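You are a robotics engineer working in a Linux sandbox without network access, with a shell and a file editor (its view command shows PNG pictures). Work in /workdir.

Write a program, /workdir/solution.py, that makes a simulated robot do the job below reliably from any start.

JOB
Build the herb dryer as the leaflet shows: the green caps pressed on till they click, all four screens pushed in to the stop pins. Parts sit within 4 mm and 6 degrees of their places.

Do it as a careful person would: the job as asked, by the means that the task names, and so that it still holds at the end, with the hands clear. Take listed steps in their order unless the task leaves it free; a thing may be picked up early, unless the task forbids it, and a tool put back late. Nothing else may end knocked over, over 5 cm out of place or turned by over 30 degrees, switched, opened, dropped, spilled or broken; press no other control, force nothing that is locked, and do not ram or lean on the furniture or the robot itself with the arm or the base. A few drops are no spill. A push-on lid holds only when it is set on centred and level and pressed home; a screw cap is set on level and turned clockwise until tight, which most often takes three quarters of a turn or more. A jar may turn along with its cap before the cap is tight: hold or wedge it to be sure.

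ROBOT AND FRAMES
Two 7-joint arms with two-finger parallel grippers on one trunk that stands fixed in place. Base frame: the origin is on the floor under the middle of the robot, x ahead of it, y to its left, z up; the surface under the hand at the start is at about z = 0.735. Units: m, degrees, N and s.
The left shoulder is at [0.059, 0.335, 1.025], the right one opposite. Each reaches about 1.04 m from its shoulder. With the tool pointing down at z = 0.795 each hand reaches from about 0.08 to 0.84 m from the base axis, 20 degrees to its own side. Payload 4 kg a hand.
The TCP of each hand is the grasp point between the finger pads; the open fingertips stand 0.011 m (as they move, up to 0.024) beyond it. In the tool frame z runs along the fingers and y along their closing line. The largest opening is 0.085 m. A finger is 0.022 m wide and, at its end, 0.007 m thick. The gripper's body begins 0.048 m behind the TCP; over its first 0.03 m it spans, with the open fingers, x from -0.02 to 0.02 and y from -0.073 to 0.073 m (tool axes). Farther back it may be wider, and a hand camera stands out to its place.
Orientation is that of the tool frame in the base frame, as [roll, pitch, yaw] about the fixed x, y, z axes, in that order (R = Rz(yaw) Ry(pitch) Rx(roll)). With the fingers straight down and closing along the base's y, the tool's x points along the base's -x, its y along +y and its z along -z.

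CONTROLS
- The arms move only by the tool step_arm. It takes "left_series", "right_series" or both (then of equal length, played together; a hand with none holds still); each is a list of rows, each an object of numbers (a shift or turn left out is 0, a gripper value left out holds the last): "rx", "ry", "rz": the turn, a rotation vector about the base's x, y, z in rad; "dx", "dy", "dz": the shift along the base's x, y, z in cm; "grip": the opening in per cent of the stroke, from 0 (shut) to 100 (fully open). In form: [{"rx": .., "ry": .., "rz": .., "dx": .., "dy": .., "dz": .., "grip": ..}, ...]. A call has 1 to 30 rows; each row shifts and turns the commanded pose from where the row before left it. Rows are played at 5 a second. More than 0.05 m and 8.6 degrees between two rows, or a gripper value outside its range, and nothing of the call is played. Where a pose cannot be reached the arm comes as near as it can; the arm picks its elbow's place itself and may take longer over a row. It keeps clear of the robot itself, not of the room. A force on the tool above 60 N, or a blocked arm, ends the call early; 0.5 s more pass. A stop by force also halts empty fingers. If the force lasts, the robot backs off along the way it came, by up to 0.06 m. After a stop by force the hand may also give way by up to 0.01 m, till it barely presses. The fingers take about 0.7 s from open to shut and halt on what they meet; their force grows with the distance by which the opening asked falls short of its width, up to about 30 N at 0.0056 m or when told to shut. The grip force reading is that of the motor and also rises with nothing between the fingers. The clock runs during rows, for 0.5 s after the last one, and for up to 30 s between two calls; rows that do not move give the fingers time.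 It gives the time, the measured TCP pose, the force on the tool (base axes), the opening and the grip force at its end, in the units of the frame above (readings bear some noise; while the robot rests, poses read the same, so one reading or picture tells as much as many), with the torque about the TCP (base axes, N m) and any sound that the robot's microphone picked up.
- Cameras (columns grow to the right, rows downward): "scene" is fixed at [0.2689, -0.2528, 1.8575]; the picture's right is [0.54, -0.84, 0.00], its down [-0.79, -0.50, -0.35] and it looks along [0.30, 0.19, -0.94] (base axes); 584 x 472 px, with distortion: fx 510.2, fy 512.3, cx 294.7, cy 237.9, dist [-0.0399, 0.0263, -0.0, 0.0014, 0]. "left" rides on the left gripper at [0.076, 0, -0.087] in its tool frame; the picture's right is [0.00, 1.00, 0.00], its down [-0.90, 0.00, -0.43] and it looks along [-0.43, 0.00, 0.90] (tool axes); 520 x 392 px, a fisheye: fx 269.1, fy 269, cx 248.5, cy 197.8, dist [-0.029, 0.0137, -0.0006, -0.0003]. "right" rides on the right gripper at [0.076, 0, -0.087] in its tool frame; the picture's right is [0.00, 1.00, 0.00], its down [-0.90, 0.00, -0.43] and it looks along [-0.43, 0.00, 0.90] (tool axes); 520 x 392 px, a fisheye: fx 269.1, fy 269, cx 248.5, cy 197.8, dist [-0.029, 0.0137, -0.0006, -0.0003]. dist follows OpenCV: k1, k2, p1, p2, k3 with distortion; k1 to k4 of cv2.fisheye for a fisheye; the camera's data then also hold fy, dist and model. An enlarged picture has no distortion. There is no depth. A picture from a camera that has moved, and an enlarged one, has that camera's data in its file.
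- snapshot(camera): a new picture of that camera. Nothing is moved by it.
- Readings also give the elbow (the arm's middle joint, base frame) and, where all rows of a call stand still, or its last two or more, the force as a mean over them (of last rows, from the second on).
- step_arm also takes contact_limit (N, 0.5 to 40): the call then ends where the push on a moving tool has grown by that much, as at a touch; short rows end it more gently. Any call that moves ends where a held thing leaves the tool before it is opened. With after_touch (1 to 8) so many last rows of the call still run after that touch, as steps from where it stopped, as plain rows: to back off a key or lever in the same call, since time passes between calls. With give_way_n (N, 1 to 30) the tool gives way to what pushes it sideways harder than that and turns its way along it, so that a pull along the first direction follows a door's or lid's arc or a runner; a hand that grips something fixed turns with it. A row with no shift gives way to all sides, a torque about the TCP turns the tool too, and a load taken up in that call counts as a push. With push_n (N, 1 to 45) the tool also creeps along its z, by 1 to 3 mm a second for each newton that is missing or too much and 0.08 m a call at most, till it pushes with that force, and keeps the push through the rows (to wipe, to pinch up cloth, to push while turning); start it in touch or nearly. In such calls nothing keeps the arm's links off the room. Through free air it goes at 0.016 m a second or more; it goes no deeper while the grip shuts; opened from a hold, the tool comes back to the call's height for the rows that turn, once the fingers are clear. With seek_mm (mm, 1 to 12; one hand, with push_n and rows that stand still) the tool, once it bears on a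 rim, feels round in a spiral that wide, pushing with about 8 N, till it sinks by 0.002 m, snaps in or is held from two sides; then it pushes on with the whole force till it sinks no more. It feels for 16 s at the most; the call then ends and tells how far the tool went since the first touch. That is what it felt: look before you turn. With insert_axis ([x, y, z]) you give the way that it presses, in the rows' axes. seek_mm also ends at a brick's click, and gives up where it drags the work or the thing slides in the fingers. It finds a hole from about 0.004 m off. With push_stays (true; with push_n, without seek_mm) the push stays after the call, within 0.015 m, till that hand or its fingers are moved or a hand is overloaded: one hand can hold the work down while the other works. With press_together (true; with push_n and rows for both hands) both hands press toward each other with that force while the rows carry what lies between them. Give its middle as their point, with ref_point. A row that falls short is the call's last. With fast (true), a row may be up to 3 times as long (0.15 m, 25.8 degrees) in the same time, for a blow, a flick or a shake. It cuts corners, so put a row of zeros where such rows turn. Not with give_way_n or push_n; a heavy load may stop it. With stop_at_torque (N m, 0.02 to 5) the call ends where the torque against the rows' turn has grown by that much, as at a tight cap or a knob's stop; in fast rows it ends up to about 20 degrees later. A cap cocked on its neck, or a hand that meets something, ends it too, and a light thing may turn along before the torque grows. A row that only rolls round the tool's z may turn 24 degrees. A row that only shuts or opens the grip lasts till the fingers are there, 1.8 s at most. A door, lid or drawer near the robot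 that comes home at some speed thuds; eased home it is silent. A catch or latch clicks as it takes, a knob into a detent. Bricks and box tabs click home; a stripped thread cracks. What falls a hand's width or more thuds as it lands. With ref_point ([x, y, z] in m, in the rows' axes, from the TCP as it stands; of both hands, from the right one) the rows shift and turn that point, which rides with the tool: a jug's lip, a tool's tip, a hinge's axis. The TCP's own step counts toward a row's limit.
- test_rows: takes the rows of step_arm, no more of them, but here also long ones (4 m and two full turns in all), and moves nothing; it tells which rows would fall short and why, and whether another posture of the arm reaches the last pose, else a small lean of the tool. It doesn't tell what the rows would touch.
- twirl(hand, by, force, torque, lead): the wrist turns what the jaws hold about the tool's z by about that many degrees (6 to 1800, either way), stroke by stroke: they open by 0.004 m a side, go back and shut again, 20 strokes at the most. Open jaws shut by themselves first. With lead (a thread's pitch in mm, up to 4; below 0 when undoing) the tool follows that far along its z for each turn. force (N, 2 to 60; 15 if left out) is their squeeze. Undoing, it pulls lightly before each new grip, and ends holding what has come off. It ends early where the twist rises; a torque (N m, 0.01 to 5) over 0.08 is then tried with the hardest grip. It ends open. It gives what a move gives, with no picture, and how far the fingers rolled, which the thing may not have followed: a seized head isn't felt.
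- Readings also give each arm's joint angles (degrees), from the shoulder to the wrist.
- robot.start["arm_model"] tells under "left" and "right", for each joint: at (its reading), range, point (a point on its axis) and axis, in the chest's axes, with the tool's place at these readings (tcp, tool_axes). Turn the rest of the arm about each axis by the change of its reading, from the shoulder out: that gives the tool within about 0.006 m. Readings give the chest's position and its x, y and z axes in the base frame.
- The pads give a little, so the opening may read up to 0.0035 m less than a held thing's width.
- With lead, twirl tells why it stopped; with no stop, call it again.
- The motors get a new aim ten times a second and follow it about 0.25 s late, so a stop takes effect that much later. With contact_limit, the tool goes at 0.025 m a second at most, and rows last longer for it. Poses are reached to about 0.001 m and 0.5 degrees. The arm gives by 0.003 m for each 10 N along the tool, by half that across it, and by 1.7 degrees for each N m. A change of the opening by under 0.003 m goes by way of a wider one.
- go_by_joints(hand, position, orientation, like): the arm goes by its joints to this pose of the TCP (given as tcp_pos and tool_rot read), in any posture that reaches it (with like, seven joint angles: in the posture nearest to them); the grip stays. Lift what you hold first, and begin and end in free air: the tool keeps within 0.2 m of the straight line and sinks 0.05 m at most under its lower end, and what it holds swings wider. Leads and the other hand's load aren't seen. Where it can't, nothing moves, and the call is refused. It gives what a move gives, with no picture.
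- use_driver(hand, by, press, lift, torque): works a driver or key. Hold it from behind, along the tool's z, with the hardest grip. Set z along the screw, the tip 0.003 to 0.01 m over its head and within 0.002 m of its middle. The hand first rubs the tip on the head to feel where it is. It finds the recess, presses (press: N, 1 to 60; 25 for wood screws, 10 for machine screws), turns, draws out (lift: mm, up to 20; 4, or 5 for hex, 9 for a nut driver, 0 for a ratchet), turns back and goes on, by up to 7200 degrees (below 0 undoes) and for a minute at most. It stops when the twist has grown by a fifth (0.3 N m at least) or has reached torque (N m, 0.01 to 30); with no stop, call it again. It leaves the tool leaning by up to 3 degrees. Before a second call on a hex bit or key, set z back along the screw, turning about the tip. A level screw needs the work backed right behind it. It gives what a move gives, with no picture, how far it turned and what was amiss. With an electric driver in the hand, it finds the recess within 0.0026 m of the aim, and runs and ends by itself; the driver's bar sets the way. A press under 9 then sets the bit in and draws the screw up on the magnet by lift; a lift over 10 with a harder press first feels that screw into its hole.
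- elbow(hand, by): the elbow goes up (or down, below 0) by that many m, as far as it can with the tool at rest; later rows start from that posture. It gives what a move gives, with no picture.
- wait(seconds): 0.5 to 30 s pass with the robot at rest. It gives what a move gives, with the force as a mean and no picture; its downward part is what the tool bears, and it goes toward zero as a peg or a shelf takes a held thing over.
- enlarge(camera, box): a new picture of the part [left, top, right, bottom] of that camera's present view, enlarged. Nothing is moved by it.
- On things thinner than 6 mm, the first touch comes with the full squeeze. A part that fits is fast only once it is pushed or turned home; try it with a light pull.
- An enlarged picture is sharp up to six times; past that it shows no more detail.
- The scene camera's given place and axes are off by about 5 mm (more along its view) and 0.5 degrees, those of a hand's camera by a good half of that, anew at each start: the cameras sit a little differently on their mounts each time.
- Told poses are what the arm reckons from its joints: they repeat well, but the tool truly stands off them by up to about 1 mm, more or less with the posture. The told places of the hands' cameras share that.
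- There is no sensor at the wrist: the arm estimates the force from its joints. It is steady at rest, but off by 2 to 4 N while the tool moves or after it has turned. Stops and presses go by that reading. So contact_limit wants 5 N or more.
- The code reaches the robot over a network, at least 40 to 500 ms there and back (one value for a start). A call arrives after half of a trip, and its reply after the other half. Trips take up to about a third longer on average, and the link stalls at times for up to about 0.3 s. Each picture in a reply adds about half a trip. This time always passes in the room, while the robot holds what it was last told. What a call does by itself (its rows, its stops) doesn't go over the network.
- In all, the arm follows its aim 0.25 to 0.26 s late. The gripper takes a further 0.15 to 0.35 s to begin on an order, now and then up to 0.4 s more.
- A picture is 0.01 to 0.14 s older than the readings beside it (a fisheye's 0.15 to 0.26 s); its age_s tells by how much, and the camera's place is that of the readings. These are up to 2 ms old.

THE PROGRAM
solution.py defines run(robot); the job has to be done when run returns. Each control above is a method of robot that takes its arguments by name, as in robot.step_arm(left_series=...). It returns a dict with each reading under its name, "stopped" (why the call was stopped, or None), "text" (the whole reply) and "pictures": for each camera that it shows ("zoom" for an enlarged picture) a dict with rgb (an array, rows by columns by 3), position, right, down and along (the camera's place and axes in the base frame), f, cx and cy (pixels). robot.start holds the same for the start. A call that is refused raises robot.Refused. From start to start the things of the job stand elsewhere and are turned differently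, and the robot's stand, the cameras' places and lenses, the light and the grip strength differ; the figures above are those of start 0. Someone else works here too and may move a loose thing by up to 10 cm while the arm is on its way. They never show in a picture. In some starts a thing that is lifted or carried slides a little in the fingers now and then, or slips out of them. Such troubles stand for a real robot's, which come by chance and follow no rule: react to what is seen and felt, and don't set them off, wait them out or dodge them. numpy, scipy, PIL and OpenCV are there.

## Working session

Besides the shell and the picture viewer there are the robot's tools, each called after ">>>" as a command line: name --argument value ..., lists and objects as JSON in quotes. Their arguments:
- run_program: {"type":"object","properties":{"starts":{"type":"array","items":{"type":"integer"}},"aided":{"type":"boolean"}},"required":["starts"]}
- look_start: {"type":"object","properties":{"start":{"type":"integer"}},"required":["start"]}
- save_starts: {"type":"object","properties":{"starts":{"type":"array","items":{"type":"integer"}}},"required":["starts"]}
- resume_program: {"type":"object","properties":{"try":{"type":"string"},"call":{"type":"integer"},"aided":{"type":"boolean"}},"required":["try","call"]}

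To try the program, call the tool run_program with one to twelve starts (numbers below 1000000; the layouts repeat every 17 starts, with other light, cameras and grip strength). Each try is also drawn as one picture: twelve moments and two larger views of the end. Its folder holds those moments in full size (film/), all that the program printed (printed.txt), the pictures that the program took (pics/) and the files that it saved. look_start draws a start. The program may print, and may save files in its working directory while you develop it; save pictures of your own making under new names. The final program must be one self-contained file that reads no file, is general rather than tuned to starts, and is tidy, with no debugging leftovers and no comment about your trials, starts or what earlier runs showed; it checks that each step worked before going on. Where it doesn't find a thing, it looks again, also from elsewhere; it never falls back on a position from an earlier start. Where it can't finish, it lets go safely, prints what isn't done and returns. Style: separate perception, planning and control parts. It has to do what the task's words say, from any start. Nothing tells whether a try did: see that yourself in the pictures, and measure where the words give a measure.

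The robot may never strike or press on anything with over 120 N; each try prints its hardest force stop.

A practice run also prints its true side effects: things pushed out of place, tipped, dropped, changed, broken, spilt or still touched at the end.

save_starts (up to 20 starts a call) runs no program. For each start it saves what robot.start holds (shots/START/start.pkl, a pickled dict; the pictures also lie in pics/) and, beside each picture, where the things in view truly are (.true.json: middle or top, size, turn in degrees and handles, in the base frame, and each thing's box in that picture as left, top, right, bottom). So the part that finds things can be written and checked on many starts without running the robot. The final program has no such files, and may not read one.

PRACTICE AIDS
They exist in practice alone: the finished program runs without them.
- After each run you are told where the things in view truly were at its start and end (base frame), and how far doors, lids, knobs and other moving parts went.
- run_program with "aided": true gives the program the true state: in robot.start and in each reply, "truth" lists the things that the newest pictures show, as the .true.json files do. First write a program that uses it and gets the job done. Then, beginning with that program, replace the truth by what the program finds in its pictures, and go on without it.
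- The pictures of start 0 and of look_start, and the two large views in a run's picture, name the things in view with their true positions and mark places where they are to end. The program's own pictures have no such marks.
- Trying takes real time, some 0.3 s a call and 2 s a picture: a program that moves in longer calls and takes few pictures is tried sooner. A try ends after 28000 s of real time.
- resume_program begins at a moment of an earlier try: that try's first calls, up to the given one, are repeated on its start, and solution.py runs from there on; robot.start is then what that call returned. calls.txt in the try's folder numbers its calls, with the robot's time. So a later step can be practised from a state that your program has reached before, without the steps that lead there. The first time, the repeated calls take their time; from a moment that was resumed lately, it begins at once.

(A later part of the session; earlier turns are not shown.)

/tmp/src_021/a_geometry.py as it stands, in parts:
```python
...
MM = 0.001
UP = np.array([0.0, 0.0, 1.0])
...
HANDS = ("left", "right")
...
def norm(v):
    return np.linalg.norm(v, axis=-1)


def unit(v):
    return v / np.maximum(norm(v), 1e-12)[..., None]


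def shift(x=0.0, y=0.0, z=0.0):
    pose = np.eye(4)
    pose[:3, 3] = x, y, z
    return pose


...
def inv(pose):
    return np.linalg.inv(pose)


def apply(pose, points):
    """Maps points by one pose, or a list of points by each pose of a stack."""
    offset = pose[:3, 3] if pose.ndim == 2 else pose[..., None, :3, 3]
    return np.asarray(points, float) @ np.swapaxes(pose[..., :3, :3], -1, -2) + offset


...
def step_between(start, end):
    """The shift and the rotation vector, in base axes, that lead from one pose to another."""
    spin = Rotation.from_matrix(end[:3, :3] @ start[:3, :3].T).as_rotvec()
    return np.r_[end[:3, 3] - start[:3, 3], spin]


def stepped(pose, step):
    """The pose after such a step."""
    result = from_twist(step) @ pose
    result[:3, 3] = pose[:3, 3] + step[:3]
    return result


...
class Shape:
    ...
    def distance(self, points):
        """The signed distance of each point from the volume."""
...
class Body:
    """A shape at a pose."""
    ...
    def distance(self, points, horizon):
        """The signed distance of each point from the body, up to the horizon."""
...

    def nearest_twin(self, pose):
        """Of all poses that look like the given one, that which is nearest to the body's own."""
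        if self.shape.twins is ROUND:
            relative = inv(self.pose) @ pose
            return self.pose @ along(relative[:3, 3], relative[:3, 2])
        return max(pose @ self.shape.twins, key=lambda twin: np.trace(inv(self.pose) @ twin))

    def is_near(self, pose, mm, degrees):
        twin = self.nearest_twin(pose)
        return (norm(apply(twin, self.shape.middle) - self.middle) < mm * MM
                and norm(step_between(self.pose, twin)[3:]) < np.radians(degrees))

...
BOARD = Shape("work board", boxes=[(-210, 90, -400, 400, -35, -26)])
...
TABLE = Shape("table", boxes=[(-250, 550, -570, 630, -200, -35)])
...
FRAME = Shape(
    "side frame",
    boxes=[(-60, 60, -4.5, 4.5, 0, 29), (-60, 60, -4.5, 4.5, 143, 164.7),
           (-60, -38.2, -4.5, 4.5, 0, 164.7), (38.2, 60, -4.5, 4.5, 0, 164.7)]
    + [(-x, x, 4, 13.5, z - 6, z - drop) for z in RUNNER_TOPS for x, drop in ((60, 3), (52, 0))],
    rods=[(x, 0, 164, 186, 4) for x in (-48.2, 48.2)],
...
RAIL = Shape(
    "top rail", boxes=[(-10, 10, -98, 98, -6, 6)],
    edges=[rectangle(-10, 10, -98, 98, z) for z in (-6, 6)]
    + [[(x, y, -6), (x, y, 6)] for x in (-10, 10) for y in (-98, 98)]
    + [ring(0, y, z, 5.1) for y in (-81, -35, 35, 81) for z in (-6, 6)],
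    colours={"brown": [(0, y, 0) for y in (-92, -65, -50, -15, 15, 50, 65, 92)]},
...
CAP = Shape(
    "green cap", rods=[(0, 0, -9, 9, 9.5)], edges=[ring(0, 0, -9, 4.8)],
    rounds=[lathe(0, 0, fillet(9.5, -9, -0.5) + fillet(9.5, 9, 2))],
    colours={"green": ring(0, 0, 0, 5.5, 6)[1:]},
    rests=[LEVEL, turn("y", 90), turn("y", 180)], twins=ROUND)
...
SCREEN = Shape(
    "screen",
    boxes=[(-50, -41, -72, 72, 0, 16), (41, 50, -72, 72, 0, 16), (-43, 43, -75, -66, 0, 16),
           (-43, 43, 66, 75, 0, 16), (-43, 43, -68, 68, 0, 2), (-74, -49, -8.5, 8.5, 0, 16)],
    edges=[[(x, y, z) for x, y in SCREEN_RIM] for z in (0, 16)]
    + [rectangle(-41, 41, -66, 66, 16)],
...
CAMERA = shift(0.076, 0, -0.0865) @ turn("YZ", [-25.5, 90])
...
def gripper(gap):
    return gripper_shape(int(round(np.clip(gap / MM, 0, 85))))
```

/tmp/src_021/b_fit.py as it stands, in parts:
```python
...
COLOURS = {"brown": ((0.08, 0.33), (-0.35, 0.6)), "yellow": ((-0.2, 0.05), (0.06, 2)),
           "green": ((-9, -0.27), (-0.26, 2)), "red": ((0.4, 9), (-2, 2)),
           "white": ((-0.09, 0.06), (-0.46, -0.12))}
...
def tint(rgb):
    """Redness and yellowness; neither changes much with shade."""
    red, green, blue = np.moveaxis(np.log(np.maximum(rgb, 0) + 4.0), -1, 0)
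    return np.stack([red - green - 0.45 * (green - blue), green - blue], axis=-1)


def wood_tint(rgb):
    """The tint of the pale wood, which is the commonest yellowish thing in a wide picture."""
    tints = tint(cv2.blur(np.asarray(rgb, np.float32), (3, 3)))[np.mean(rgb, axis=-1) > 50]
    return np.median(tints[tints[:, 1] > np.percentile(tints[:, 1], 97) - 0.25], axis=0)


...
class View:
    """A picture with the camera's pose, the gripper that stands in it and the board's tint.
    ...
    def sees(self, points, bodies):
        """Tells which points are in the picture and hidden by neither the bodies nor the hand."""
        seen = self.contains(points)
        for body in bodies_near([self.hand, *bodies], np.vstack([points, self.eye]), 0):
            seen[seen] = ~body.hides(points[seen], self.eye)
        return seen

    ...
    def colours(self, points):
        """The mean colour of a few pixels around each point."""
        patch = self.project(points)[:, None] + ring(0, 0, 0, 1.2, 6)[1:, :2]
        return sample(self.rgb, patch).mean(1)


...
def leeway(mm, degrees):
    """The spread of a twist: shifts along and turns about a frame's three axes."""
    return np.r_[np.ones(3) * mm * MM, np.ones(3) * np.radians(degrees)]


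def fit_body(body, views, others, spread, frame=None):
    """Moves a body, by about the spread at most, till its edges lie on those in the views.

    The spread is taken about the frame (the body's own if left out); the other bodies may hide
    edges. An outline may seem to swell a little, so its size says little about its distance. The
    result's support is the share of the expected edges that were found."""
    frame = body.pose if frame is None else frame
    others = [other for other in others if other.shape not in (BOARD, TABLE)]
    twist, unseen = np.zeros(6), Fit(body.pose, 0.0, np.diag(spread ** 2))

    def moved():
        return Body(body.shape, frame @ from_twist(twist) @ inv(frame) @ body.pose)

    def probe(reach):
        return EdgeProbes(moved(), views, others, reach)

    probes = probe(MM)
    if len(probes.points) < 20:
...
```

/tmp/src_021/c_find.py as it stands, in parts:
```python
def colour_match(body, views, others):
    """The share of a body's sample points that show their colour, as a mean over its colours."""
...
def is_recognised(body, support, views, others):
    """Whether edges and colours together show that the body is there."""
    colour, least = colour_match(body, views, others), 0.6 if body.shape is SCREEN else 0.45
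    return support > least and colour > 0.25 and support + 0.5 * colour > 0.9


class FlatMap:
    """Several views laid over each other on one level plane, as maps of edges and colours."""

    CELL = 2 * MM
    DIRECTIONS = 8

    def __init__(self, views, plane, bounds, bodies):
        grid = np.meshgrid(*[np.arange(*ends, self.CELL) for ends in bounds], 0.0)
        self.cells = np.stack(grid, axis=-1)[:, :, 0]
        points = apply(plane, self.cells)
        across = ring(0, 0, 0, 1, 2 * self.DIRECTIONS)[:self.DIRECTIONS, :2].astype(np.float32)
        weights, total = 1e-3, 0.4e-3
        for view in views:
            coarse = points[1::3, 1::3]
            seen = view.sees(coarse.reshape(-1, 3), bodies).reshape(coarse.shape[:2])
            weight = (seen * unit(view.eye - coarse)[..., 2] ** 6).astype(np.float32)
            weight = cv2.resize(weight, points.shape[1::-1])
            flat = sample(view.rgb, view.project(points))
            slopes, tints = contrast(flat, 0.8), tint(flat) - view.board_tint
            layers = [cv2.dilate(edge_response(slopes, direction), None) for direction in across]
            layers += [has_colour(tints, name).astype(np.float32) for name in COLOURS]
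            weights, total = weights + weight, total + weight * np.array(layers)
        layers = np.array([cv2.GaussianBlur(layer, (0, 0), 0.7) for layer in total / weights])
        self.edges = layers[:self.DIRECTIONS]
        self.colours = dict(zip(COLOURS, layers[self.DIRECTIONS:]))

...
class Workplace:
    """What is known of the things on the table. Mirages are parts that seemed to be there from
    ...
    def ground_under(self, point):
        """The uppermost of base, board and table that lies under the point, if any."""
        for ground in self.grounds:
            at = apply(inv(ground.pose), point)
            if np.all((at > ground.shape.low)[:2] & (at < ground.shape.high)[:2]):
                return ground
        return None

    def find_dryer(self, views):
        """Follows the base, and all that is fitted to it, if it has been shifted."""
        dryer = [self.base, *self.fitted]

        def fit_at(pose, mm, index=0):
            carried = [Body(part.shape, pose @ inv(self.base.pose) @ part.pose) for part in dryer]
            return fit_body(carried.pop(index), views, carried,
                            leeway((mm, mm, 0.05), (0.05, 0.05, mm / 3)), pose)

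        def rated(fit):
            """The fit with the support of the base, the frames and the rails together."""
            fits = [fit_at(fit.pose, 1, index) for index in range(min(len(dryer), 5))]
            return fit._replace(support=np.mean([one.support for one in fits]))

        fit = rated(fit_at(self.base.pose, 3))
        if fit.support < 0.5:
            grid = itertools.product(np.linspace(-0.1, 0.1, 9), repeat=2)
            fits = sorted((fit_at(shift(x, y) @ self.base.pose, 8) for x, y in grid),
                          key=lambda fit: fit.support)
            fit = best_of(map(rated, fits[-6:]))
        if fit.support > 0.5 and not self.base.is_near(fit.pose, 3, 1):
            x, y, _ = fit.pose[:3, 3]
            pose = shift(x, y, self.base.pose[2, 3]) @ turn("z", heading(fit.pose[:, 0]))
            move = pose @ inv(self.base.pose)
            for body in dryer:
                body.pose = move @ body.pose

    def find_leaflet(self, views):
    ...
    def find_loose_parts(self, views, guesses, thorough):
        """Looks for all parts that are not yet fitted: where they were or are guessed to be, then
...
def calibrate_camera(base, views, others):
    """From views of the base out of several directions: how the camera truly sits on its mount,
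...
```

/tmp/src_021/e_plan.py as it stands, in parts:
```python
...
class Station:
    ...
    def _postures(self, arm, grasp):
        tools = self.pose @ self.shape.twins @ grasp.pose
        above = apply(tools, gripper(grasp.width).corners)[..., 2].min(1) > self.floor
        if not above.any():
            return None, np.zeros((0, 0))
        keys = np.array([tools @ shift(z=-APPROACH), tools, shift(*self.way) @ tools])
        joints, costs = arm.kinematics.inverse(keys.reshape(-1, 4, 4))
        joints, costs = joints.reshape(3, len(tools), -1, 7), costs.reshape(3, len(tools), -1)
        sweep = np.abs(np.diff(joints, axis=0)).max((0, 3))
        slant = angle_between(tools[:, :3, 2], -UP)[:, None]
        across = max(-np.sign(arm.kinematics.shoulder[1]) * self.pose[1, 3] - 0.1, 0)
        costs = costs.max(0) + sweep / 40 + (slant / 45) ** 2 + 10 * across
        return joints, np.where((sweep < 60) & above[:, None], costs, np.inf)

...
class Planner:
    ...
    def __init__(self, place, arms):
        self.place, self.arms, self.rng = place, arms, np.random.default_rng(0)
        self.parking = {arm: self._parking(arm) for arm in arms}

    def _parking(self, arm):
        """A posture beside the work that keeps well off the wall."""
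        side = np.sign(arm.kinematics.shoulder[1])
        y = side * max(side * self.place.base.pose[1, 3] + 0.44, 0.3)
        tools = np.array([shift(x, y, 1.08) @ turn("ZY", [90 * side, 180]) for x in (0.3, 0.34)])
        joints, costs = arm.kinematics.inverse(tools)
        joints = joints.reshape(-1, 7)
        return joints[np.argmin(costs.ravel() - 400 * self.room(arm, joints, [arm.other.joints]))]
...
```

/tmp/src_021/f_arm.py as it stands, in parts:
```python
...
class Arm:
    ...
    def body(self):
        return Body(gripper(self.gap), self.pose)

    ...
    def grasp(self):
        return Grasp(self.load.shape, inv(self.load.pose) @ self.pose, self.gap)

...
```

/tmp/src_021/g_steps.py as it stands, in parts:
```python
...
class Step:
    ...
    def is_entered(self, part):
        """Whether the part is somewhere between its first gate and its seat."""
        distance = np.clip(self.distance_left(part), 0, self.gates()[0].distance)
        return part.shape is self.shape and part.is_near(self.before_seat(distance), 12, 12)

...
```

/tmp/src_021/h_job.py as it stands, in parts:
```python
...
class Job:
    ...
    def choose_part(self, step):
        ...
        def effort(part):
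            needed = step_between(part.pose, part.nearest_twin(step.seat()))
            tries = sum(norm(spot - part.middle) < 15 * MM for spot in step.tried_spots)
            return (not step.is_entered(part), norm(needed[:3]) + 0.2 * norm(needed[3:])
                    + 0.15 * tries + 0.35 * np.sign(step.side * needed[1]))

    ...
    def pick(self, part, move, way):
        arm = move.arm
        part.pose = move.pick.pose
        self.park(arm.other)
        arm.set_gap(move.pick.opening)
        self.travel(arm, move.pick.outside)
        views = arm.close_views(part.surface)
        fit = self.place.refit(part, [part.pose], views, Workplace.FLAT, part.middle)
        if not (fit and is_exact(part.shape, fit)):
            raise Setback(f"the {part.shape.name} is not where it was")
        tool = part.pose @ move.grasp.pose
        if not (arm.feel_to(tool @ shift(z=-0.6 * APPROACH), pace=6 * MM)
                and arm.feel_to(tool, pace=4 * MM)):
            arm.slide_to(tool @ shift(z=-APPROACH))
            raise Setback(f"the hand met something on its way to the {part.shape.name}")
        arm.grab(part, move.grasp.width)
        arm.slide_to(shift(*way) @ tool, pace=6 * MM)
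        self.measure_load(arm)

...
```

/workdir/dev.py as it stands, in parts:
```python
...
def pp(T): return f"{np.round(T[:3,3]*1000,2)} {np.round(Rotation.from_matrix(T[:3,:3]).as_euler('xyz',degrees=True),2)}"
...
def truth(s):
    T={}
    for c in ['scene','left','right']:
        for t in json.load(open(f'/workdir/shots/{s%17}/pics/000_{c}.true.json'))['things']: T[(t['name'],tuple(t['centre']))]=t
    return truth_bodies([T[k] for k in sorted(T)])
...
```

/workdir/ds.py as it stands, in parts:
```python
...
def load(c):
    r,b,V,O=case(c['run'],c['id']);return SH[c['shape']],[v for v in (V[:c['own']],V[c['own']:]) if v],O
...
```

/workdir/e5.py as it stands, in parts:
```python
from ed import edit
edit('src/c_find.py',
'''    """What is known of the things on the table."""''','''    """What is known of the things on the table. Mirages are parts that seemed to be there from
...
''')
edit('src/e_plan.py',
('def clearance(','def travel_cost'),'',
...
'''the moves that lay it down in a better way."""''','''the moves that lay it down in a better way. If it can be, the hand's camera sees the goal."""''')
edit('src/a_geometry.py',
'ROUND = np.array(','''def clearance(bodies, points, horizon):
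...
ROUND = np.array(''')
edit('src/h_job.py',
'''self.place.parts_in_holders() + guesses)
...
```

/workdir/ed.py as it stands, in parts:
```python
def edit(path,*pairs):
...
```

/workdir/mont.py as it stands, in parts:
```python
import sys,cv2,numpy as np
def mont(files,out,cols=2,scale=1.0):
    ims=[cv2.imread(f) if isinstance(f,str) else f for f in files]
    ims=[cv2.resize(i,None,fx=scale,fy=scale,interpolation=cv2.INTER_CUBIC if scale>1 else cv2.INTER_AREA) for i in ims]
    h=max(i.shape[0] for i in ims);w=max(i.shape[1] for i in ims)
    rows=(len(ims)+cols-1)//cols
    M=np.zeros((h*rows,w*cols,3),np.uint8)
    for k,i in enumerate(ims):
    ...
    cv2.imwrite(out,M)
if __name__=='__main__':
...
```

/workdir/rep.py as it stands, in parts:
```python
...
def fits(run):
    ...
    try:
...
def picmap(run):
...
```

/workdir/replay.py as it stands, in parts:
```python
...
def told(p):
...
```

```bash
cd /workdir && python3 - <<'E'
from ed import edit
edit('src/b_fit.py',
'''    """The tint of the pale wood, which is the commonest yellowish thing in a wide picture."""
    tints = tint(cv2.blur(np.asarray(rgb, np.float32), (3, 3)))[np.mean(rgb, axis=-1) > 50]
    return np.median(tints[tints[:, 1] > np.percentile(tints[:, 1], 97) - 0.25], axis=0)
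''','''    """The tint of the pale wood: the commonest in a wide picture that is yellowish but not red."""
    tints = tint(cv2.blur(np.asarray(rgb, np.float32), (3, 3)))[np.mean(rgb, axis=-1) > 50]
    tints = tints[tints[:, 1] > np.percentile(tints[:, 1], 97) - 0.25]
    return np.median(tints[tints[:, 0] < np.percentile(tints[:, 0], 10) + 0.12], axis=0)
''')
E
cat > sv.py <<'E'
"""first-survey views of a run, from its pictures; camera mounts calibrated from its zoom pictures (cached)"""
from rep import *
import os
def pics_of(run):
    F=sorted((f for f in glob.glob(f'/workdir/runs/{run}/pics/*.png') if '/000_' not in f),key=lambda f:int(f.split('/')[-1].split('_')[0]))
    return F
def loadpic(f):
    p=json.load(open(f[:-3]+'json'));p['rgb']=cv2.imread(f)[...,::-1];return p
def survey_views(run,count=4):
    n=int(run.split('start')[1]);F=pics_of(run);k=next(i for i,f in enumerate(F) if 'zoom' not in f)
    bt={h:wood_tint(cv2.imread(f'/workdir/runs/{run}/pics/000_{h}.png')[...,::-1]) for h in HANDS}
    cache=f'/tmp/cal_{run}.pkl'
    if os.path.exists(f'/workdir/runs/{run}/fits.pkl') and not os.path.exists(cache):
        r=next(r for r in fits(run).values() if r['shape']=='side frame');fits.cache_clear()
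        base=[p for s,p in r['others'] if s=='work board'][0]
        pickle.dump((base,[v[2] for v in r['views']]),open(cache,'wb'))
    if not os.path.exists(cache):
        assert k==8
        base=truth(n)[0];res={}
        for h,fs in zip(HANDS,(F[:4],F[4:8])):
            res[h]=calibrate_camera(base,[View(p,told(p),Body(gripper(0.085),told(p)@inv(CAMERA)),bt[h]) for p in map(loadpic,fs)],Workplace(base.pose).loose)
        pose=stepped(res['left'][1],step_between(res['left'][1],res['right'][1])/2);P=[]
        for f in F[k:k+4]:
            m,b=res['left' if 'left' in f else 'right'];P.append(shift(*pose[:3,3]-b[:3,3])@told(loadpic(f))@m)
        pickle.dump((pose,P),open(cache,'wb'))
    base,P=pickle.load(open(cache,'rb'));V=[]
    for f,T in zip(F[k:k+4],P):
        p=loadpic(f);v=View(p,T,Body(gripper(0.085),told(p)@inv(CAMERA)),bt['left' if 'left' in f else 'right']);v.tag=f.split('/')[-1];V.append(v)
    return base,V
def all_runs():
    R={}
    for d in sorted(glob.glob('/workdir/runs/0*_start*')):
        r=d.split('/')[-1]
        if int(r[:3])>=16: R[int(r.split('start')[1])]=r
    return [R[k] for k in sorted(R)]
E
cat > t44.py <<'E'
from sv import *
D=[]
for run in all_runs():
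    try: base,V=survey_views(run)
    except Exception as e: print(run,repr(e));continue
    Bs=truth(int(run.split('start')[1]));w=Workplace(base)
    for v in V:
        for b in Bs:
            if b.shape is SCREEN and unit(v.eye-b.middle)[2]>0.85:
                f=fit_body(b,[v],[o for o in Bs if o is not b],leeway((3,3,0.1),(0.1,0.1,1)))
                if f.support<0.7: continue
                b2=Body(SCREEN,f.pose);O=[o for o in Bs if o is not b]
                P=apply(f.pose,SCREEN.colours['yellow']+(0,0,0.008));Q=apply(f.pose,SCREEN.colours['yellow']*(1.45,1.3,0));H=apply(f.pose,SCREEN.colours['brown']+(0,0,0.008))
                s=v.sees(P,O);q=v.sees(Q+0.002*UP,O+[b2])&np.array([w.ground_under(x) is w.board for x in Q])
                if s.sum()>5 and q.sum()>4 and v.sees(H,O)[0]: D.append((run,v.tag,np.median(v.colours(P[s]),0),np.median(v.colours(Q[q]),0),v.colours(H)[0],v.board_tint))
pickle.dump(D,open('/tmp/D.pkl','wb'))
D.sort(key=lambda d:(tint(d[2])-d[5])[1])
for d in D[:25]+D[25::12]: print(d[0],d[1],d[2].round(),(tint(d[2])-d[5]).round(2),'board',d[3].round(),(tint(d[3])-d[5]).round(2),'handle',d[4].round(),(tint(d[4])-d[5]).round(2))
print(len(D))
E
export OMP_NUM_THREADS=1 OPENBLAS_NUM_THREADS=1; time python3 t44.py; cat /tmp/r53.txt; tail -1 runs/x21_start53/log.txt
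```

```text
021_start56 AssertionError()
021_start58 062_right.png [227. 211. 154.] [-0.04 -0.07] board [216. 194. 146.] [ 0.  -0.1] handle [171. 144. 128.] [ 0.14 -0.26]
019_start38 057_right.png [228. 181. 124.] [ 0.01 -0.06] board [198. 161. 118.] [ 0.01 -0.12] handle [145. 110.  95.] [ 0.15 -0.28]
021_start55 061_right.png [213. 178. 126.] [-0.02  0.  ] board [194. 162. 122.] [ 0.   -0.05] handle [144. 114.  97.] [ 0.11 -0.18]
020_start24 065_right.png [255. 197. 128.] [-0.03  0.01] board [237. 182. 128.] [ 0.01 -0.08] handle [185. 136. 111.] [ 0.12 -0.22]
019_start38 057_right.png [224. 175. 112.] [-0.    0.01] board [179. 146. 106.] [ 0.01 -0.12] handle [130.  87.  62.] [ 0.2 -0.1]
019_start44 064_right.png [234. 189. 127.] [0.02 0.01] board [204. 171. 125.] [ 0.02 -0.07] handle [162. 130. 112.] [ 0.13 -0.23]
020_start21 058_right.png [229. 187. 122.] [0.01 0.01] board [192. 162. 113.] [ 0.01 -0.05] handle [145. 114.  93.] [ 0.14 -0.2 ]
020_start17 058_right.png [231. 202. 144.] [-0.03  0.02] board [220. 195. 154.] [ 0.   -0.09] handle [196. 172. 163.] [ 0.09 -0.26]
021_start58 062_right.png [236. 215. 143.] [-0.07  0.02] board [225. 203. 151.] [-0.   -0.09] handle [145. 100.  68.] [ 0.21 -0.01]
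021_start53 051_right.png [230. 194. 128.] [-0.01  0.02] board [224. 193. 136.] [-0.01 -0.04] handle [160. 124.  98.] [ 0.14 -0.15]
016_start26 073_left.png [184. 155. 108.] [0.02 0.02] board [170. 148. 106.] [ 0.   -0.01] handle [114.  91.  76.] [ 0.15 -0.16]
020_start27 060_right.png [199. 160. 106.] [-0.01  0.03] board [170. 142. 102.] [-0.   -0.06] handle [138. 107.  92.] [ 0.15 -0.24]
020_start32 051_right.png [210. 175. 118.] [0.   0.03] board [190. 163. 120.] [ 0.01 -0.06] handle [137. 112.  97.] [ 0.13 -0.22]
018_start43 073_left.png [199. 169. 122.] [0.02 0.03] board [190. 167. 125.] [ 0.01 -0.  ] handle [132. 106.  92.] [ 0.16 -0.15]
020_start22 052_right.png [201. 158. 101.] [0.   0.03] board [188. 150. 106.] [ 0.02 -0.06] handle [125.  96.  79.] [ 0.13 -0.21]
021_start54 058_right.png [207. 173. 111.] [-0.02  0.04] board [191. 161. 114.] [ 0.01 -0.06] handle [119.  93.  73.] [ 0.13 -0.16]
019_start34 069_right.png [197. 162. 111.] [-0.    0.04] board [182. 155. 121.] [ 0.02 -0.09] handle [162. 141. 133.] [ 0.08 -0.28]
019_start29 056_right.png [250. 217. 146.] [-0.01  0.04] board [233. 206. 152.] [ 0.01 -0.06] handle [168. 143. 123.] [ 0.12 -0.21]
019_start45 062_right.png [219. 182. 122.] [0.02 0.04] board [186. 162. 118.] [ 0.   -0.03] handle [152. 124. 107.] [ 0.14 -0.2 ]
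018_start50 064_right.png [202. 169. 120.] [0.01 0.04] board [178. 154. 120.] [ 0.01 -0.05] handle [137. 113. 103.] [ 0.13 -0.21]
020_start28 061_right.png [205. 172. 117.] [0.   0.04] board [183. 158. 118.] [ 0.02 -0.05] handle [141. 115. 101.] [ 0.14 -0.21]
016_start26 056_right.png [225. 188. 122.] [0.   0.04] board [197. 174. 127.] [-0.   -0.07] handle [152. 123. 104.] [ 0.15 -0.22]
016_start31 053_right.png [227. 192. 135.] [0.   0.04] board [213. 185. 141.] [ 0.01 -0.03] handle [151. 125. 114.] [ 0.13 -0.21]
021_start61 061_right.png [232. 186. 125.] [0.01 0.05] board [205. 169. 123.] [ 0.01 -0.03] handle [160. 126. 109.] [ 0.13 -0.2 ]
019_start39 052_right.png [255. 222. 150.] [-0.05  0.05] board [252. 213. 161.] [ 0.03 -0.06] handle [179. 144. 124.] [ 0.13 -0.2 ]
019_start49 053_right.png [210. 165. 103.] [0.01 0.05] board [190. 154. 105.] [ 0.01 -0.04] handle [133. 103.  84.] [ 0.14 -0.21]
021_start57 049_right.png [244. 204. 141.] [-0.01  0.06] board [232. 198. 151.] [ 0.02 -0.04] handle [169. 135. 117.] [ 0.13 -0.16]
020_start23 074_left.png [186. 159. 107.] [0.   0.08] board [161. 141. 104.] [ 0.01 -0.  ] handle [138. 119. 106.] [ 0.11 -0.19]
020_start24 077_left.png [151. 123.  81.] [0.   0.09] board [138. 117.  83.] [0.01 0.02] handle [122. 105.  93.] [ 0.09 -0.2 ]
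019_start44 075_left.png [184. 145.  91.] [-0.    0.11] board [165. 135.  94.] [0.01 0.01] handle [129. 102.  86.] [ 0.13 -0.18]
021_start61 072_left.png [170. 135.  86.] [-0.01  0.13] board [152. 125.  90.] [0.01 0.01] handle [122.  96.  85.] [ 0.15 -0.2 ]
016_start31 053_right.png [226. 189. 120.] [-0.03  0.14] board [196. 171. 129.] [ 0.   -0.02] handle [149. 119. 102.] [ 0.15 -0.15]
021_start58 058_right.png [193. 156.  88.] [-0.02  0.18] board [163. 143. 102.] [ 0.01 -0.05] handle [117.  79.  53.] [ 0.23 -0.01]
019_start34 065_right.png [153. 119.  68.] [-0.03  0.2 ] board [132. 112.  80.] [-0.01 -0.01] handle [90. 59. 40.] [0.21 0.02]
021_start54 068_right.png [181. 144.  76.] [-0.05  0.21] board [171. 143.  97.] [-0.   -0.01] handle [101.  68.  46.] [ 0.22 -0.04]
020_start21 054_right.png [186. 143.  75.] [-0.03  0.22] board [169. 140.  92.] [-0.01  0.01] handle [111.  71.  44.] [0.22 0.04]
019_start37 060_right.png [155. 123.  71.] [-0.04  0.23] board [152. 133. 100.] [-0.02 -0.02] handle [83. 57. 42.] [ 0.21 -0.01]
020_start20 071_right.png [188. 155.  91.] [-0.04  0.24] board [173. 153. 113.] [-0.    0.02] handle [101.  73.  54.] [0.19 0.  ]
021_start59 053_right.png [168. 130.  71.] [-0.05  0.25] board [167. 139. 101.] [ 0.   -0.02] handle [89. 59. 41.] [ 0.2 -0. ]
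020_start30 070_left.png [177. 139.  76.] [-0.04  0.26] board [174. 147. 107.] [ 0. -0.] handle [97. 65. 44.] [0.2  0.04]
198
[97 175s]     fit #64 side frame s0.57 (677.5 -324.6 744.2)(-1.3 0.5 -0.1) d(-1.2 1.3 0.8)(-1.3 0.5 -0.1)
real	2m27.758s
user	2m15.696s
sys	0m6.955s
```

```bash
cd /workdir && cat > t45.py <<'E'
"""first-survey margins"""
from sv import *
import dev
adm=Workplace._admit;lp=dev.likely_poses;rec=dev.is_recognised
def one(run):
    base,V=survey_views(run);Bs=truth(int(run.split('start')[1]))[1:];w=Workplace(base);S={};L=[];t=time.time()
    def true(b): return next((x for x in Bs if x.shape is b.shape and norm((x.middle-b.middle)[:2])<0.009 and (b.shape is not SCREEN or x.is_near(b.pose,15,10))),None)
    def lp2(shape,*a):
        r=lp(shape,*a)
        for s,p in r:
            if (x:=true(Body(shape,p))): S[x]=max(S.get(x,0),s)
        return r
    def rec2(b,s,v,o):
        r=rec(b,s,v,o);L.append((b.shape.name.split()[-1],bool(true(b)),s,colour_match(b,v,o),r));return r
    dev.likely_poses=lp2;dev.is_recognised=rec2
    w.find_leaflet(V);w.find_loose_parts(V,[],False)
    found={true(b) for b in w.loose}
    print(run,f'{time.time()-t:.0f}s','' if w.leaflet else 'NOLEAF','MISS',[(x.shape.name,round(float(S.get(x,0)),2)) for x in Bs if x not in found],'MIRAGE',[b.shape.name for b in w.loose if not true(b)],'minscore',{sh.name[-4:]:round(float(min(S.get(x,0) for x in Bs if x.shape is sh)),2) for sh in (SCREEN,RAIL,CAP)},
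      ' '.join(f"{n}{'+' if k else '-'}({s:.2f},{c:.2f})" for n,k,s,c,r in L if (k and s+0.5*c<1.03) or (not k and s+0.5*c>0.65)),flush=True)
R=all_runs()
for a in sys.argv[1:]:
    for run in ([a] if 'start' in a else R[int(a)::2]):
        try: one(run)
        except AssertionError: pass
E
export OMP_NUM_THREADS=1 OPENBLAS_NUM_THREADS=1; python3 t45.py 021_start53 021_start58 019_start38 021_start55 020_start24 019_start34 020_start17;  tail -1 runs/x21_start53/log.txt
```

```text
021_start53 34s  MISS [] MIRAGE [] minscore {'reen': 0.46, 'rail': 0.59, ' cap': 0.64} frame+(0.56,0.76) frame+(0.56,0.92) pin+(0.62,0.73)
021_start58 28s  MISS [('screen', 0.0)] MIRAGE [] minscore {'reen': 0.0, 'rail': 0.6, ' cap': 0.65} 
019_start38 30s  MISS [] MIRAGE [] minscore {'reen': 0.57, 'rail': 0.62, ' cap': 0.7} 
021_start55 36s  MISS [] MIRAGE [] minscore {'reen': 0.56, 'rail': 0.57, ' cap': 0.65} 
020_start24 28s  MISS [] MIRAGE [] minscore {'reen': 0.48, 'rail': 0.62, ' cap': 0.65} pin+(0.57,0.75)
019_start34 28s  MISS [] MIRAGE [] minscore {'reen': 0.52, 'rail': 0.59, ' cap': 0.61} 
020_start17 26s  MISS [('screen', 0.0)] MIRAGE [] minscore {'reen': 0.0, 'rail': 0.58, ' cap': 0.62} 
[159 268s]     fit #119 side frame s0.22 (668.0 -69.3 770.0)(0.7 -2.7 1.6) d(-5.1 -2.9 0.7)(0.7 -2.6 1.5)
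```

```bash
cd /workdir && python3 - <<'E'
from ed import edit
edit('src/c_find.py',
'''    """Several views laid over each other on one level plane, as maps of edges and colours."""
''','''    """Several views laid over each other on one level plane, as maps of edges and colours. Since
    a sheen may wash a colour out, it counts for much even if only few of the views show it."""
''',
'dict(zip(COLOURS, layers[self.DIRECTIONS:]))','dict(zip(COLOURS, np.sqrt(layers[self.DIRECTIONS:])))',
'''    """Whether edges and colours together show that the body is there."""
    colour, least = colour_match(body, views, others), 0.6 if body.shape is SCREEN else 0.45
''','''    """Whether edges and colours together show that the body is there. Many of a frame's edges are
    faint."""
    colour, least = colour_match(body, views, others), 0.6 if body.shape is SCREEN else 0.45
    support += 0.1 * (body.shape is FRAME)
''')
E
export OMP_NUM_THREADS=1 OPENBLAS_NUM_THREADS=1; python3 t45.py 021_start58 020_start17;  tail -1 runs/x21_start53/log.txt; (nohup python3 t45.py 0 1 > /tmp/t45.txt 2>&1 &) ; P=runs/021_start54/pics; ls $P | grep png | sort -n | tail -75 | tr '\n' ' ' | sed 's/.png//g; s/_zoom/z/g; s/_left/L/g; s/_right/R/g'
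```

```text
021_start58 34s  MISS [] MIRAGE [] minscore {'reen': 0.43, 'rail': 0.63, ' cap': 0.65} 
020_start17 29s  MISS [] MIRAGE [] minscore {'reen': 0.49, 'rail': 0.61, ' cap': 0.62} 
[183 308s]     fit #135 side frame s0.57 (677.8 -324.8 744.4)(-1.3 0.3 -0.1) d(-1.2 1.1 1.1)(-1.3 0.3 -0.0)
886z 892z 894z 903z 906z 915z 922z 931z 934z 935z 938z 940z 941z 945z 947z 953z 955z 962z 965z 976z 983z 992R 995R 1002R 1010L 1014L 1018L 1022L 1028R 1033R 1037R 1040R 1047R 1056L 1060L 1063L 1067L 1073R 1078R 1082R 1085R 1093R 1100L 1104L 1107L 1111L 1117R 1122R 1126R 1129R 1137R 1144L 1148L 1151L 1155L 1161R 1166R 1171R 1174R 1181R 1188L 1192L 1195L 1199L 1205R 1210R 1215R 1218R 1226R 1233L 1237L 1240L 1244L 1250R 1255R 
```

```bash
cd /workdir && python3 - <<'E'
from rep import *
m={v.split('/')[-1]:k for k,v in picmap('021_start54').items()}
k=m['983_zoom.png'];print(''.join(open('runs/021_start54/calls.txt').readlines()[k-18:k+10]))
for n in (976,983):
    p=json.load(open(f'runs/021_start54/pics/{n}_zoom.json'));print(pp(told(p)@inv(CAMERA)))
E
P=runs/021_start54/pics; python3 mont.py /tmp/o.png 3 1 $P/965_zoom.png $P/976_zoom.png $P/983_zoom.png $P/1010_left.png $P/1022_left.png $P/992_right.png
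```

```text
902 1897.5 s enlarge
903 1903.7 s go_by_joints
904 1906.9 s go_by_joints
905 1910.2 s go_by_joints
906 1913.3 s go_by_joints
907 1914.1 s step_arm
908 1918.6 s go_by_joints
909 1922.5 s go_by_joints
910 1926.3 s go_by_joints
911 1927.5 s wait
912 1927.6 s enlarge
913 1929.2 s step_arm
914 1931.3 s step_arm
915 1932.9 s step_arm
916 1934.0 s wait
917 1936.2 s step_arm
918 1937.3 s wait
919 1937.5 s enlarge
920 1943.7 s go_by_joints
921 1945.0 s go_by_joints
922 1948.4 s go_by_joints
923 1951.9 s go_by_joints
924 1955.4 s go_by_joints
925 1958.9 s go_by_joints
926 1960.5 s step_arm
927 1961.6 s wait
928 1961.7 s snapshot
929 1964.1 s go_by_joints

[263.78 129.77 816.23] [-180.    -15.05    0.04]
[276.01 129.61 817.56] [-179.98  -14.91    0.03]
```

View /tmp/o.png

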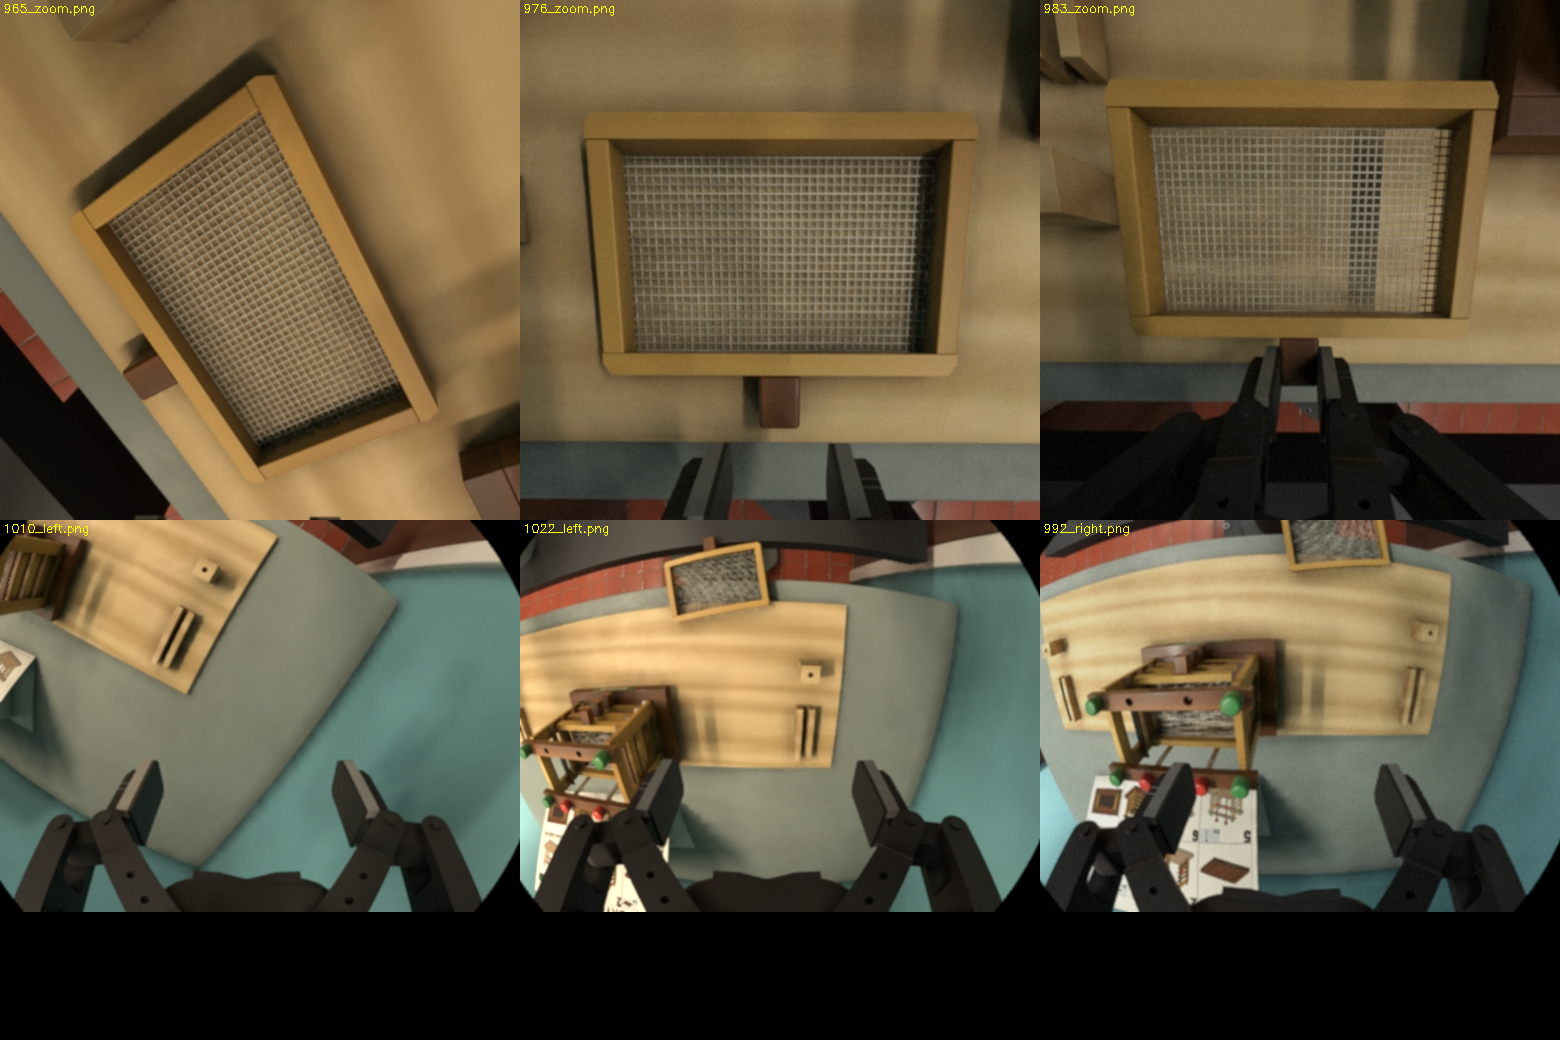

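```bash
cd /workdir && for f in runs/01[5689]_*/log.txt; do grep -n "SETBACK.*left the fingers" $f | while IFS=: read n rest; do echo "== $f $rest"; head -$n $f | grep -E "NEXT_TRANSFER ->|MEASURE_LOAD ->" | tail -2 | cut -c1-110; head -$n $f | grep "  > " | tail -2 | cut -c1-170;  kind=$(echo $rest | sed 's/.* \(\w*\) left the fingers/\1/'); tail -n +$n $f | grep "truth.*$kind" | head -1; done; done; tail -1 runs/x21_start53/log.txt; cat /tmp/t45.txt
```

```text
== runs/015_start2/log.txt [74 186s] SETBACK in pick the side frame left the fingers
[64 165s] NEXT_TRANSFER -> right 15v/-180>15v/180 area473 cost5.8 (-3.7 0.0 163.7)(180.0 15.0 180.0)
[72 182s]   > r rows1(0.0 0.0 0.0) grip0 (677.1 -320.7 908.3) F(-0 0 -1) gap8.8
[74 186s]   > r rows12(-0.0 0.1 70.1) (676.9 -320.2 968.5) F(-1 1 0) gap0.0 stopped in row 12 (right hand): the held thing left the tool; the commanded pose is now the me
[109 252s]   truth side frame (0.681, 0.35, 0.837) -90.0 1
== runs/016_start25/log.txt [894 1547s] SETBACK in fit_part the screen left the fingers
[825 1410s] NEXT_TRANSFER -> left 15^/0>15^/0 area118 cost9.2 (-69.8 -0.0 33.5)(180.0 -15.0 0.0)
[876 1510s] NEXT_TRANSFER -> left 15^/0>15^/0 area217 cost12.7 (-68.5 -0.0 28.9)(180.0 -15.0 0.0)
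[891 1542s]   > l rows8(-0.1 0.0 44.9) (326.5 -348.4 816.7) F(1 1 -2) gap17.9
[894 1547s]   > l go_by_joints (286.6 -334.2 888.9) F(0 0 -1) gap0.0
[895 1549s]   truth gauze screen (-0.134, -0.409, 0.008) -72.0 180
== runs/016_start26/log.txt [492 926s] SETBACK in fit_part the green cap left the fingers
[435 817s] NEXT_TRANSFER -> left 0/-90>0/-120 area287 cost7.5 (-0.0 0.0 17.5)(180.0 0.0 180.0)
[479 900s] NEXT_TRANSFER -> left 0/105>0/-150 area287 cost7.6 (-0.0 0.0 17.5)(180.0 0.0 180.0)
[491 924s]   > l go_by_joints (567.6 544.5 896.2) F(-2 -2 -3) gap18.7
[492 926s]   > l go_by_joints (630.2 544.3 959.9) F(-1 -0 -1) gap0.0 heard: thud
[493 927s]   truth green cap (0.669, 0.55, 0.744) 25.0 180
== runs/016_start26/log.txt [762 1461s] SETBACK in pick the screen left the fingers
[680 1310s] NEXT_TRANSFER -> left 15^/135>15^/-0 area224 cost8.7 (5.1 0.0 202.0)(180.0 -15.0 180.0)
[751 1434s] NEXT_TRANSFER -> right 30v/-180>30v/180 area169 cost10.8 (-73.9 0.0 29.1)(180.0 30.0 180.0)
[760 1457s]   > r rows1(0.0 0.0 0.0) grip0 (475.4 -148.1 772.3) F(-1 2 0) gap18.0
[762 1461s]   > r rows8(0.1 -0.1 44.9) (477.0 -148.5 806.5) F(-2 0 -1) gap0.0 stopped in row 8 (right hand): the held thing left the tool; the commanded pose is now the m
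[802 1557s]   truth gauze screen (0.384, -0.149, 0.797) -90.0 0
== runs/016_start31/log.txt [627 1130s] SETBACK in pick the stop pin left the fingers
[549 993s] NEXT_TRANSFER -> right 14v/44>14v/180 area224 cost9.1 (-5.1 0.0 202.0)(180.0 15.0 180.0)
[618 1112s] NEXT_TRANSFER -> left 16^/-136>15^/-30 area224 cost9.8 (5.1 0.0 202.0)(180.0 -15.0 180.0)
[625 1127s]   > l rows1(0.0 0.0 0.0) grip0 (422.7 311.9 946.0) F(-0 2 -1) gap17.2
[627 1130s]   > l rows12(0.0 0.2 70.1) (422.7 312.0 977.7) F(-1 2 -1) gap0.0 stopped in row 7 (left hand): the held thing left the tool; the commanded pose is now the mea
[663 1210s]   truth stop pin (0.418, 0.304, 0.91) -91.0 2
== runs/018_start25/log.txt [577 1046s] SETBACK in pick the stop pin left the fingers
[526 954s] NEXT_TRANSFER -> left 15v/15>15v/90 area264 cost7.9 (-3.6 0.0 18.5)(180.0 15.0 180.0)
[568 1031s] NEXT_TRANSFER -> right 14v/46>15v/150 area224 cost8.2 (-5.1 0.0 202.0)(180.0 15.0 180.0)
[575 1043s]   > r rows1(0.0 0.0 0.0) grip0 (416.3 -475.1 946.8) F(-0 -1 -0) gap17.2
[577 1046s]   > r rows12(0.1 0.2 69.9) (415.6 -474.3 977.7) F(-2 2 0) gap0.0 stopped in row 7 (right hand): the held thing left the tool; the commanded pose is now the me
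[630 1147s]   truth stop pin (0.415, -0.476, 0.839) -90.0 1
== runs/018_start25/log.txt [632 1150s] SETBACK in pick the stop pin left the fingers
[568 1031s] NEXT_TRANSFER -> right 14v/46>15v/150 area224 cost8.2 (-5.1 0.0 202.0)(180.0 15.0 180.0)
[623 1135s] NEXT_TRANSFER -> right 14v/30>15v/150 area224 cost8.3 (-5.1 0.0 202.0)(180.0 15.0 180.0)
[630 1147s]   > r rows1(0.0 0.0 0.0) grip0 (416.5 -475.6 947.3) F(1 1 1) gap17.2
[632 1150s]   > r rows12(0.0 -0.1 70.1) (416.3 -475.8 980.4) F(3 0 -1) gap0.0 stopped in row 8 (right hand): the held thing left the tool; the commanded pose is now the m
[664 1210s]   truth stop pin (0.414, -0.476, 0.91) -87.0 2
== runs/019_start35/log.txt [967 1800s] SETBACK in fit_part the screen left the fingers
[955 1751s] NEXT_TRANSFER -> left 30^/-86>30^/-0 area169 cost8.3 (-73.9 0.0 29.1)(180.0 -30.0 0.0)
[966 1768s] MEASURE_LOAD -> mid(677.5 227.0 796.7) tilt0.1 slid(0.1 -0.1 0.1)(-0.1 0.2 -0.0) s0.96
[964 1767s]   > l rows8(0.0 -0.1 45.0) (672.3 288.1 816.4) F(-1 -1 -1) gap18.0
[967 1800s]   > l go_by_joints (639.6 292.9 982.3) F(-0 -2 3) gap0.0 stopped (left hand): the held thing left the tool; the commanded pose is now the measured one
[1005 1883s]   truth gauze screen (0.689, 0.254, 0.797) -175.0 0
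== runs/019_start39/log.txt [361 692s] SETBACK in fit_part the green cap left the fingers
[348 664s] NEXT_TRANSFER -> right 15v/-90>75^/90 area182 cost11.3 (19.0 0.0 10.1)(180.0 -75.0 180.0)
[360 688s] MEASURE_LOAD -> mid(390.2 -446.6 789.9) tilt90.6 slid(-0.6 0.7 -0.4)(-0.1 -0.6 0.3) s0.98
[358 687s]   > r rows8(0.0 -0.1 45.1) (390.8 -456.3 807.9) F(0 0 -3) gap18.8
[361 692s]   > r go_by_joints (532.7 -423.4 882.1) F(2 -0 -2) gap0.0 stopped (right hand): the held thing left the tool; the commanded pose is now the measured one
[397 783s]   truth green cap (0.53, -0.475, 0.744) 16.0 179
== runs/019_start48/log.txt [905 1838s] SETBACK in pick the screen left the fingers
[871 1752s] MEASURE_LOAD -> mid(423.3 -35.6 821.5) tilt0.2 slid(1.7 -0.5 -1.6)(0.0 0.2 0.0) s0.89
[891 1804s] NEXT_TRANSFER -> left 15^/-0>15^/-0 area247 cost8.2 (-69.1 -0.0 27.1)(180.0 -15.0 0.0)
[903 1834s]   > l rows1(0.0 0.0 0.0) grip0 (326.9 -250.2 770.5) F(0 1 1) gap18.0
[905 1838s]   > l rows8(0.0 0.1 44.9) (326.3 -249.7 815.6) F(2 0 -2) gap0.0
[946 1945s]   truth gauze screen (0.38, -0.25, 0.797) -90.0 0
[202 334s]     fit #152 side frame s0.58 (678.2 -324.8 744.3)(-1.5 0.5 0.2) d(-0.6 1.5 1.0)(-1.5 0.5 0.3)
```

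```bash
cd /workdir && python3 - <<'E'
from ed import edit
edit('src/a_geometry.py',
'''    def nearest_twin(self, pose):
''','''    def is_under(self, point):
        at = apply(inv(self.pose), point)
        return np.all((at > self.shape.low)[:2] & (at < self.shape.high)[:2])

    def nearest_twin(self, pose):
''')
edit('src/b_fit.py',
'''the other bodies may hide
    edges. An outline may seem to swell a little, so its size says little about its distance. The
    result's support is the share of the expected edges that were found."""''',
'''the other bodies may hide
    edges, but not the ground under it. An outline may seem to swell a little, so its size says
    little about its distance. The support is the share of the expected edges that were found."""''',
'''    others = [other for other in others if other.shape not in (BOARD, TABLE)]
''','''    others = [other for other in others
              if not (other.shape in (BOARD, TABLE) and other.is_under(body.middle))]
''')
edit('src/c_find.py',
('''        for ground in self.grounds:
            at = apply''','''
    def find_dryer'''),'''        return next((ground for ground in self.grounds if ground.is_under(point)), None)
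''')
edit('src/e_plan.py',
'''        costs = costs.max(0) + sweep / 40 + (slant / 45) ** 2 + 10 * across
''','''        costs = (costs.max(0) + sweep / 40 + (slant / 45) ** 2 + 10 * across
                 + 2 * self.planner.repeats(tools)[:, None])
''',
'''        self.parking = {arm: self._parking(arm) for arm in arms}
''','''        self.parking = {arm: self._parking(arm) for arm in arms}
        self.tried_tools = []

    def repeats(self, tools):
        """For each tool pose, how often a hand has gone to take a part in much that pose."""
        tried = np.reshape(self.tried_tools, (-1, 1, 4, 4))
        return np.sum((norm((tools - tried)[..., 3]) < 20 * MM)
                      & ((tools * tried)[..., :3, :3].sum((2, 3)) > 2.8), axis=0)
''')
edit('src/h_job.py',
'''        part.pose = move.pick.pose
''','''        part.pose = move.pick.pose
        self.planner.tried_tools.append(part.pose @ move.grasp.pose)
''',
'''            return (not step.is_entered(part), norm(needed[:3]) + 0.2 * norm(needed[3:])
''','''            return (not step.is_entered(part), norm(needed[:3] + step.way) + 0.2 * norm(needed[3:])
''')
E
sleep 420; cat /tmp/t45.txt; ./sm.sh x21_start53; cat /tmp/r53.txt
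```

```text
020_start17 34s  MISS [] MIRAGE [] minscore {'reen': 0.49, 'rail': 0.61, ' cap': 0.62} 
019_start19 33s  MISS [] MIRAGE [] minscore {'reen': 0.56, 'rail': 0.63, ' cap': 0.61} pin+(0.66,0.73)
020_start21 28s  MISS [] MIRAGE [] minscore {'reen': 0.66, 'rail': 0.61, ' cap': 0.67} 
020_start23 25s  MISS [] MIRAGE [] minscore {'reen': 0.58, 'rail': 0.64, ' cap': 0.64} screen+(0.63,0.79)
018_start25 24s  MISS [] MIRAGE [] minscore {'reen': 0.56, 'rail': 0.61, ' cap': 0.64} 
020_start27 21s  MISS [] MIRAGE [] minscore {'reen': 0.57, 'rail': 0.63, ' cap': 0.61} 
019_start29 32s  MISS [] MIRAGE [] minscore {'reen': 0.57, 'rail': 0.64, ' cap': 0.67} 
016_start31 33s  MISS [] MIRAGE [] minscore {'reen': 0.55, 'rail': 0.62, ' cap': 0.65} frame+(0.60,0.83)
020_start33 42s  MISS [] MIRAGE [] minscore {'reen': 0.6, 'rail': 0.62, ' cap': 0.63} 
019_start35 39s  MISS [] MIRAGE [] minscore {'reen': 0.61, 'rail': 0.65, ' cap': 0.69} 
019_start38 36s  MISS [] MIRAGE [] minscore {'reen': 0.63, 'rail': 0.64, ' cap': 0.7} 
018_start43 43s  MISS [] MIRAGE [] minscore {'reen': 0.61, 'rail': 0.65, ' cap': 0.62} cap+(0.62,0.57)
019_start45 42s  MISS [] MIRAGE [] minscore {'reen': 0.61, 'rail': 0.65, ' cap': 0.67} 
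019_start49 36s  MISS [] MIRAGE [] minscore {'reen': 0.63, 'rail': 0.63, ' cap': 0.65} 
== x21_start53
70 rsf: !!80 next_transfer no grasp brings the side frame to its place
116 rsf: !!123 next_transfer no grasp brings the side frame to its place
159 rsf: !!166 next_transfer no grasp brings the side frame to its place
202 rsf: !!209 next_transfer no grasp brings the side frame to its place
226 rsf: r15v/-180>15v/-180 473 G T(-0.4 1.0 1.1)(-0.1 0.2 -0.0)
278 lsf: l1/-0>0/0 462 G F(1.2 5.9 0.7)(0.4 0.2 -0.1) T(1.6 1.4 -0.1)(1.6 -0.3 -0.8)
348 rr: !!360 inspect the top rail is not where it was
right side frame: no grasp brings the side frame to its place
right side frame: no grasp brings the side frame to its place
right side frame: no grasp brings the side frame to its place
right side frame: no grasp brings the side frame to its place
rear rail: the top rail is not where it was
DIVERGED at pics/405_zoom.png
```

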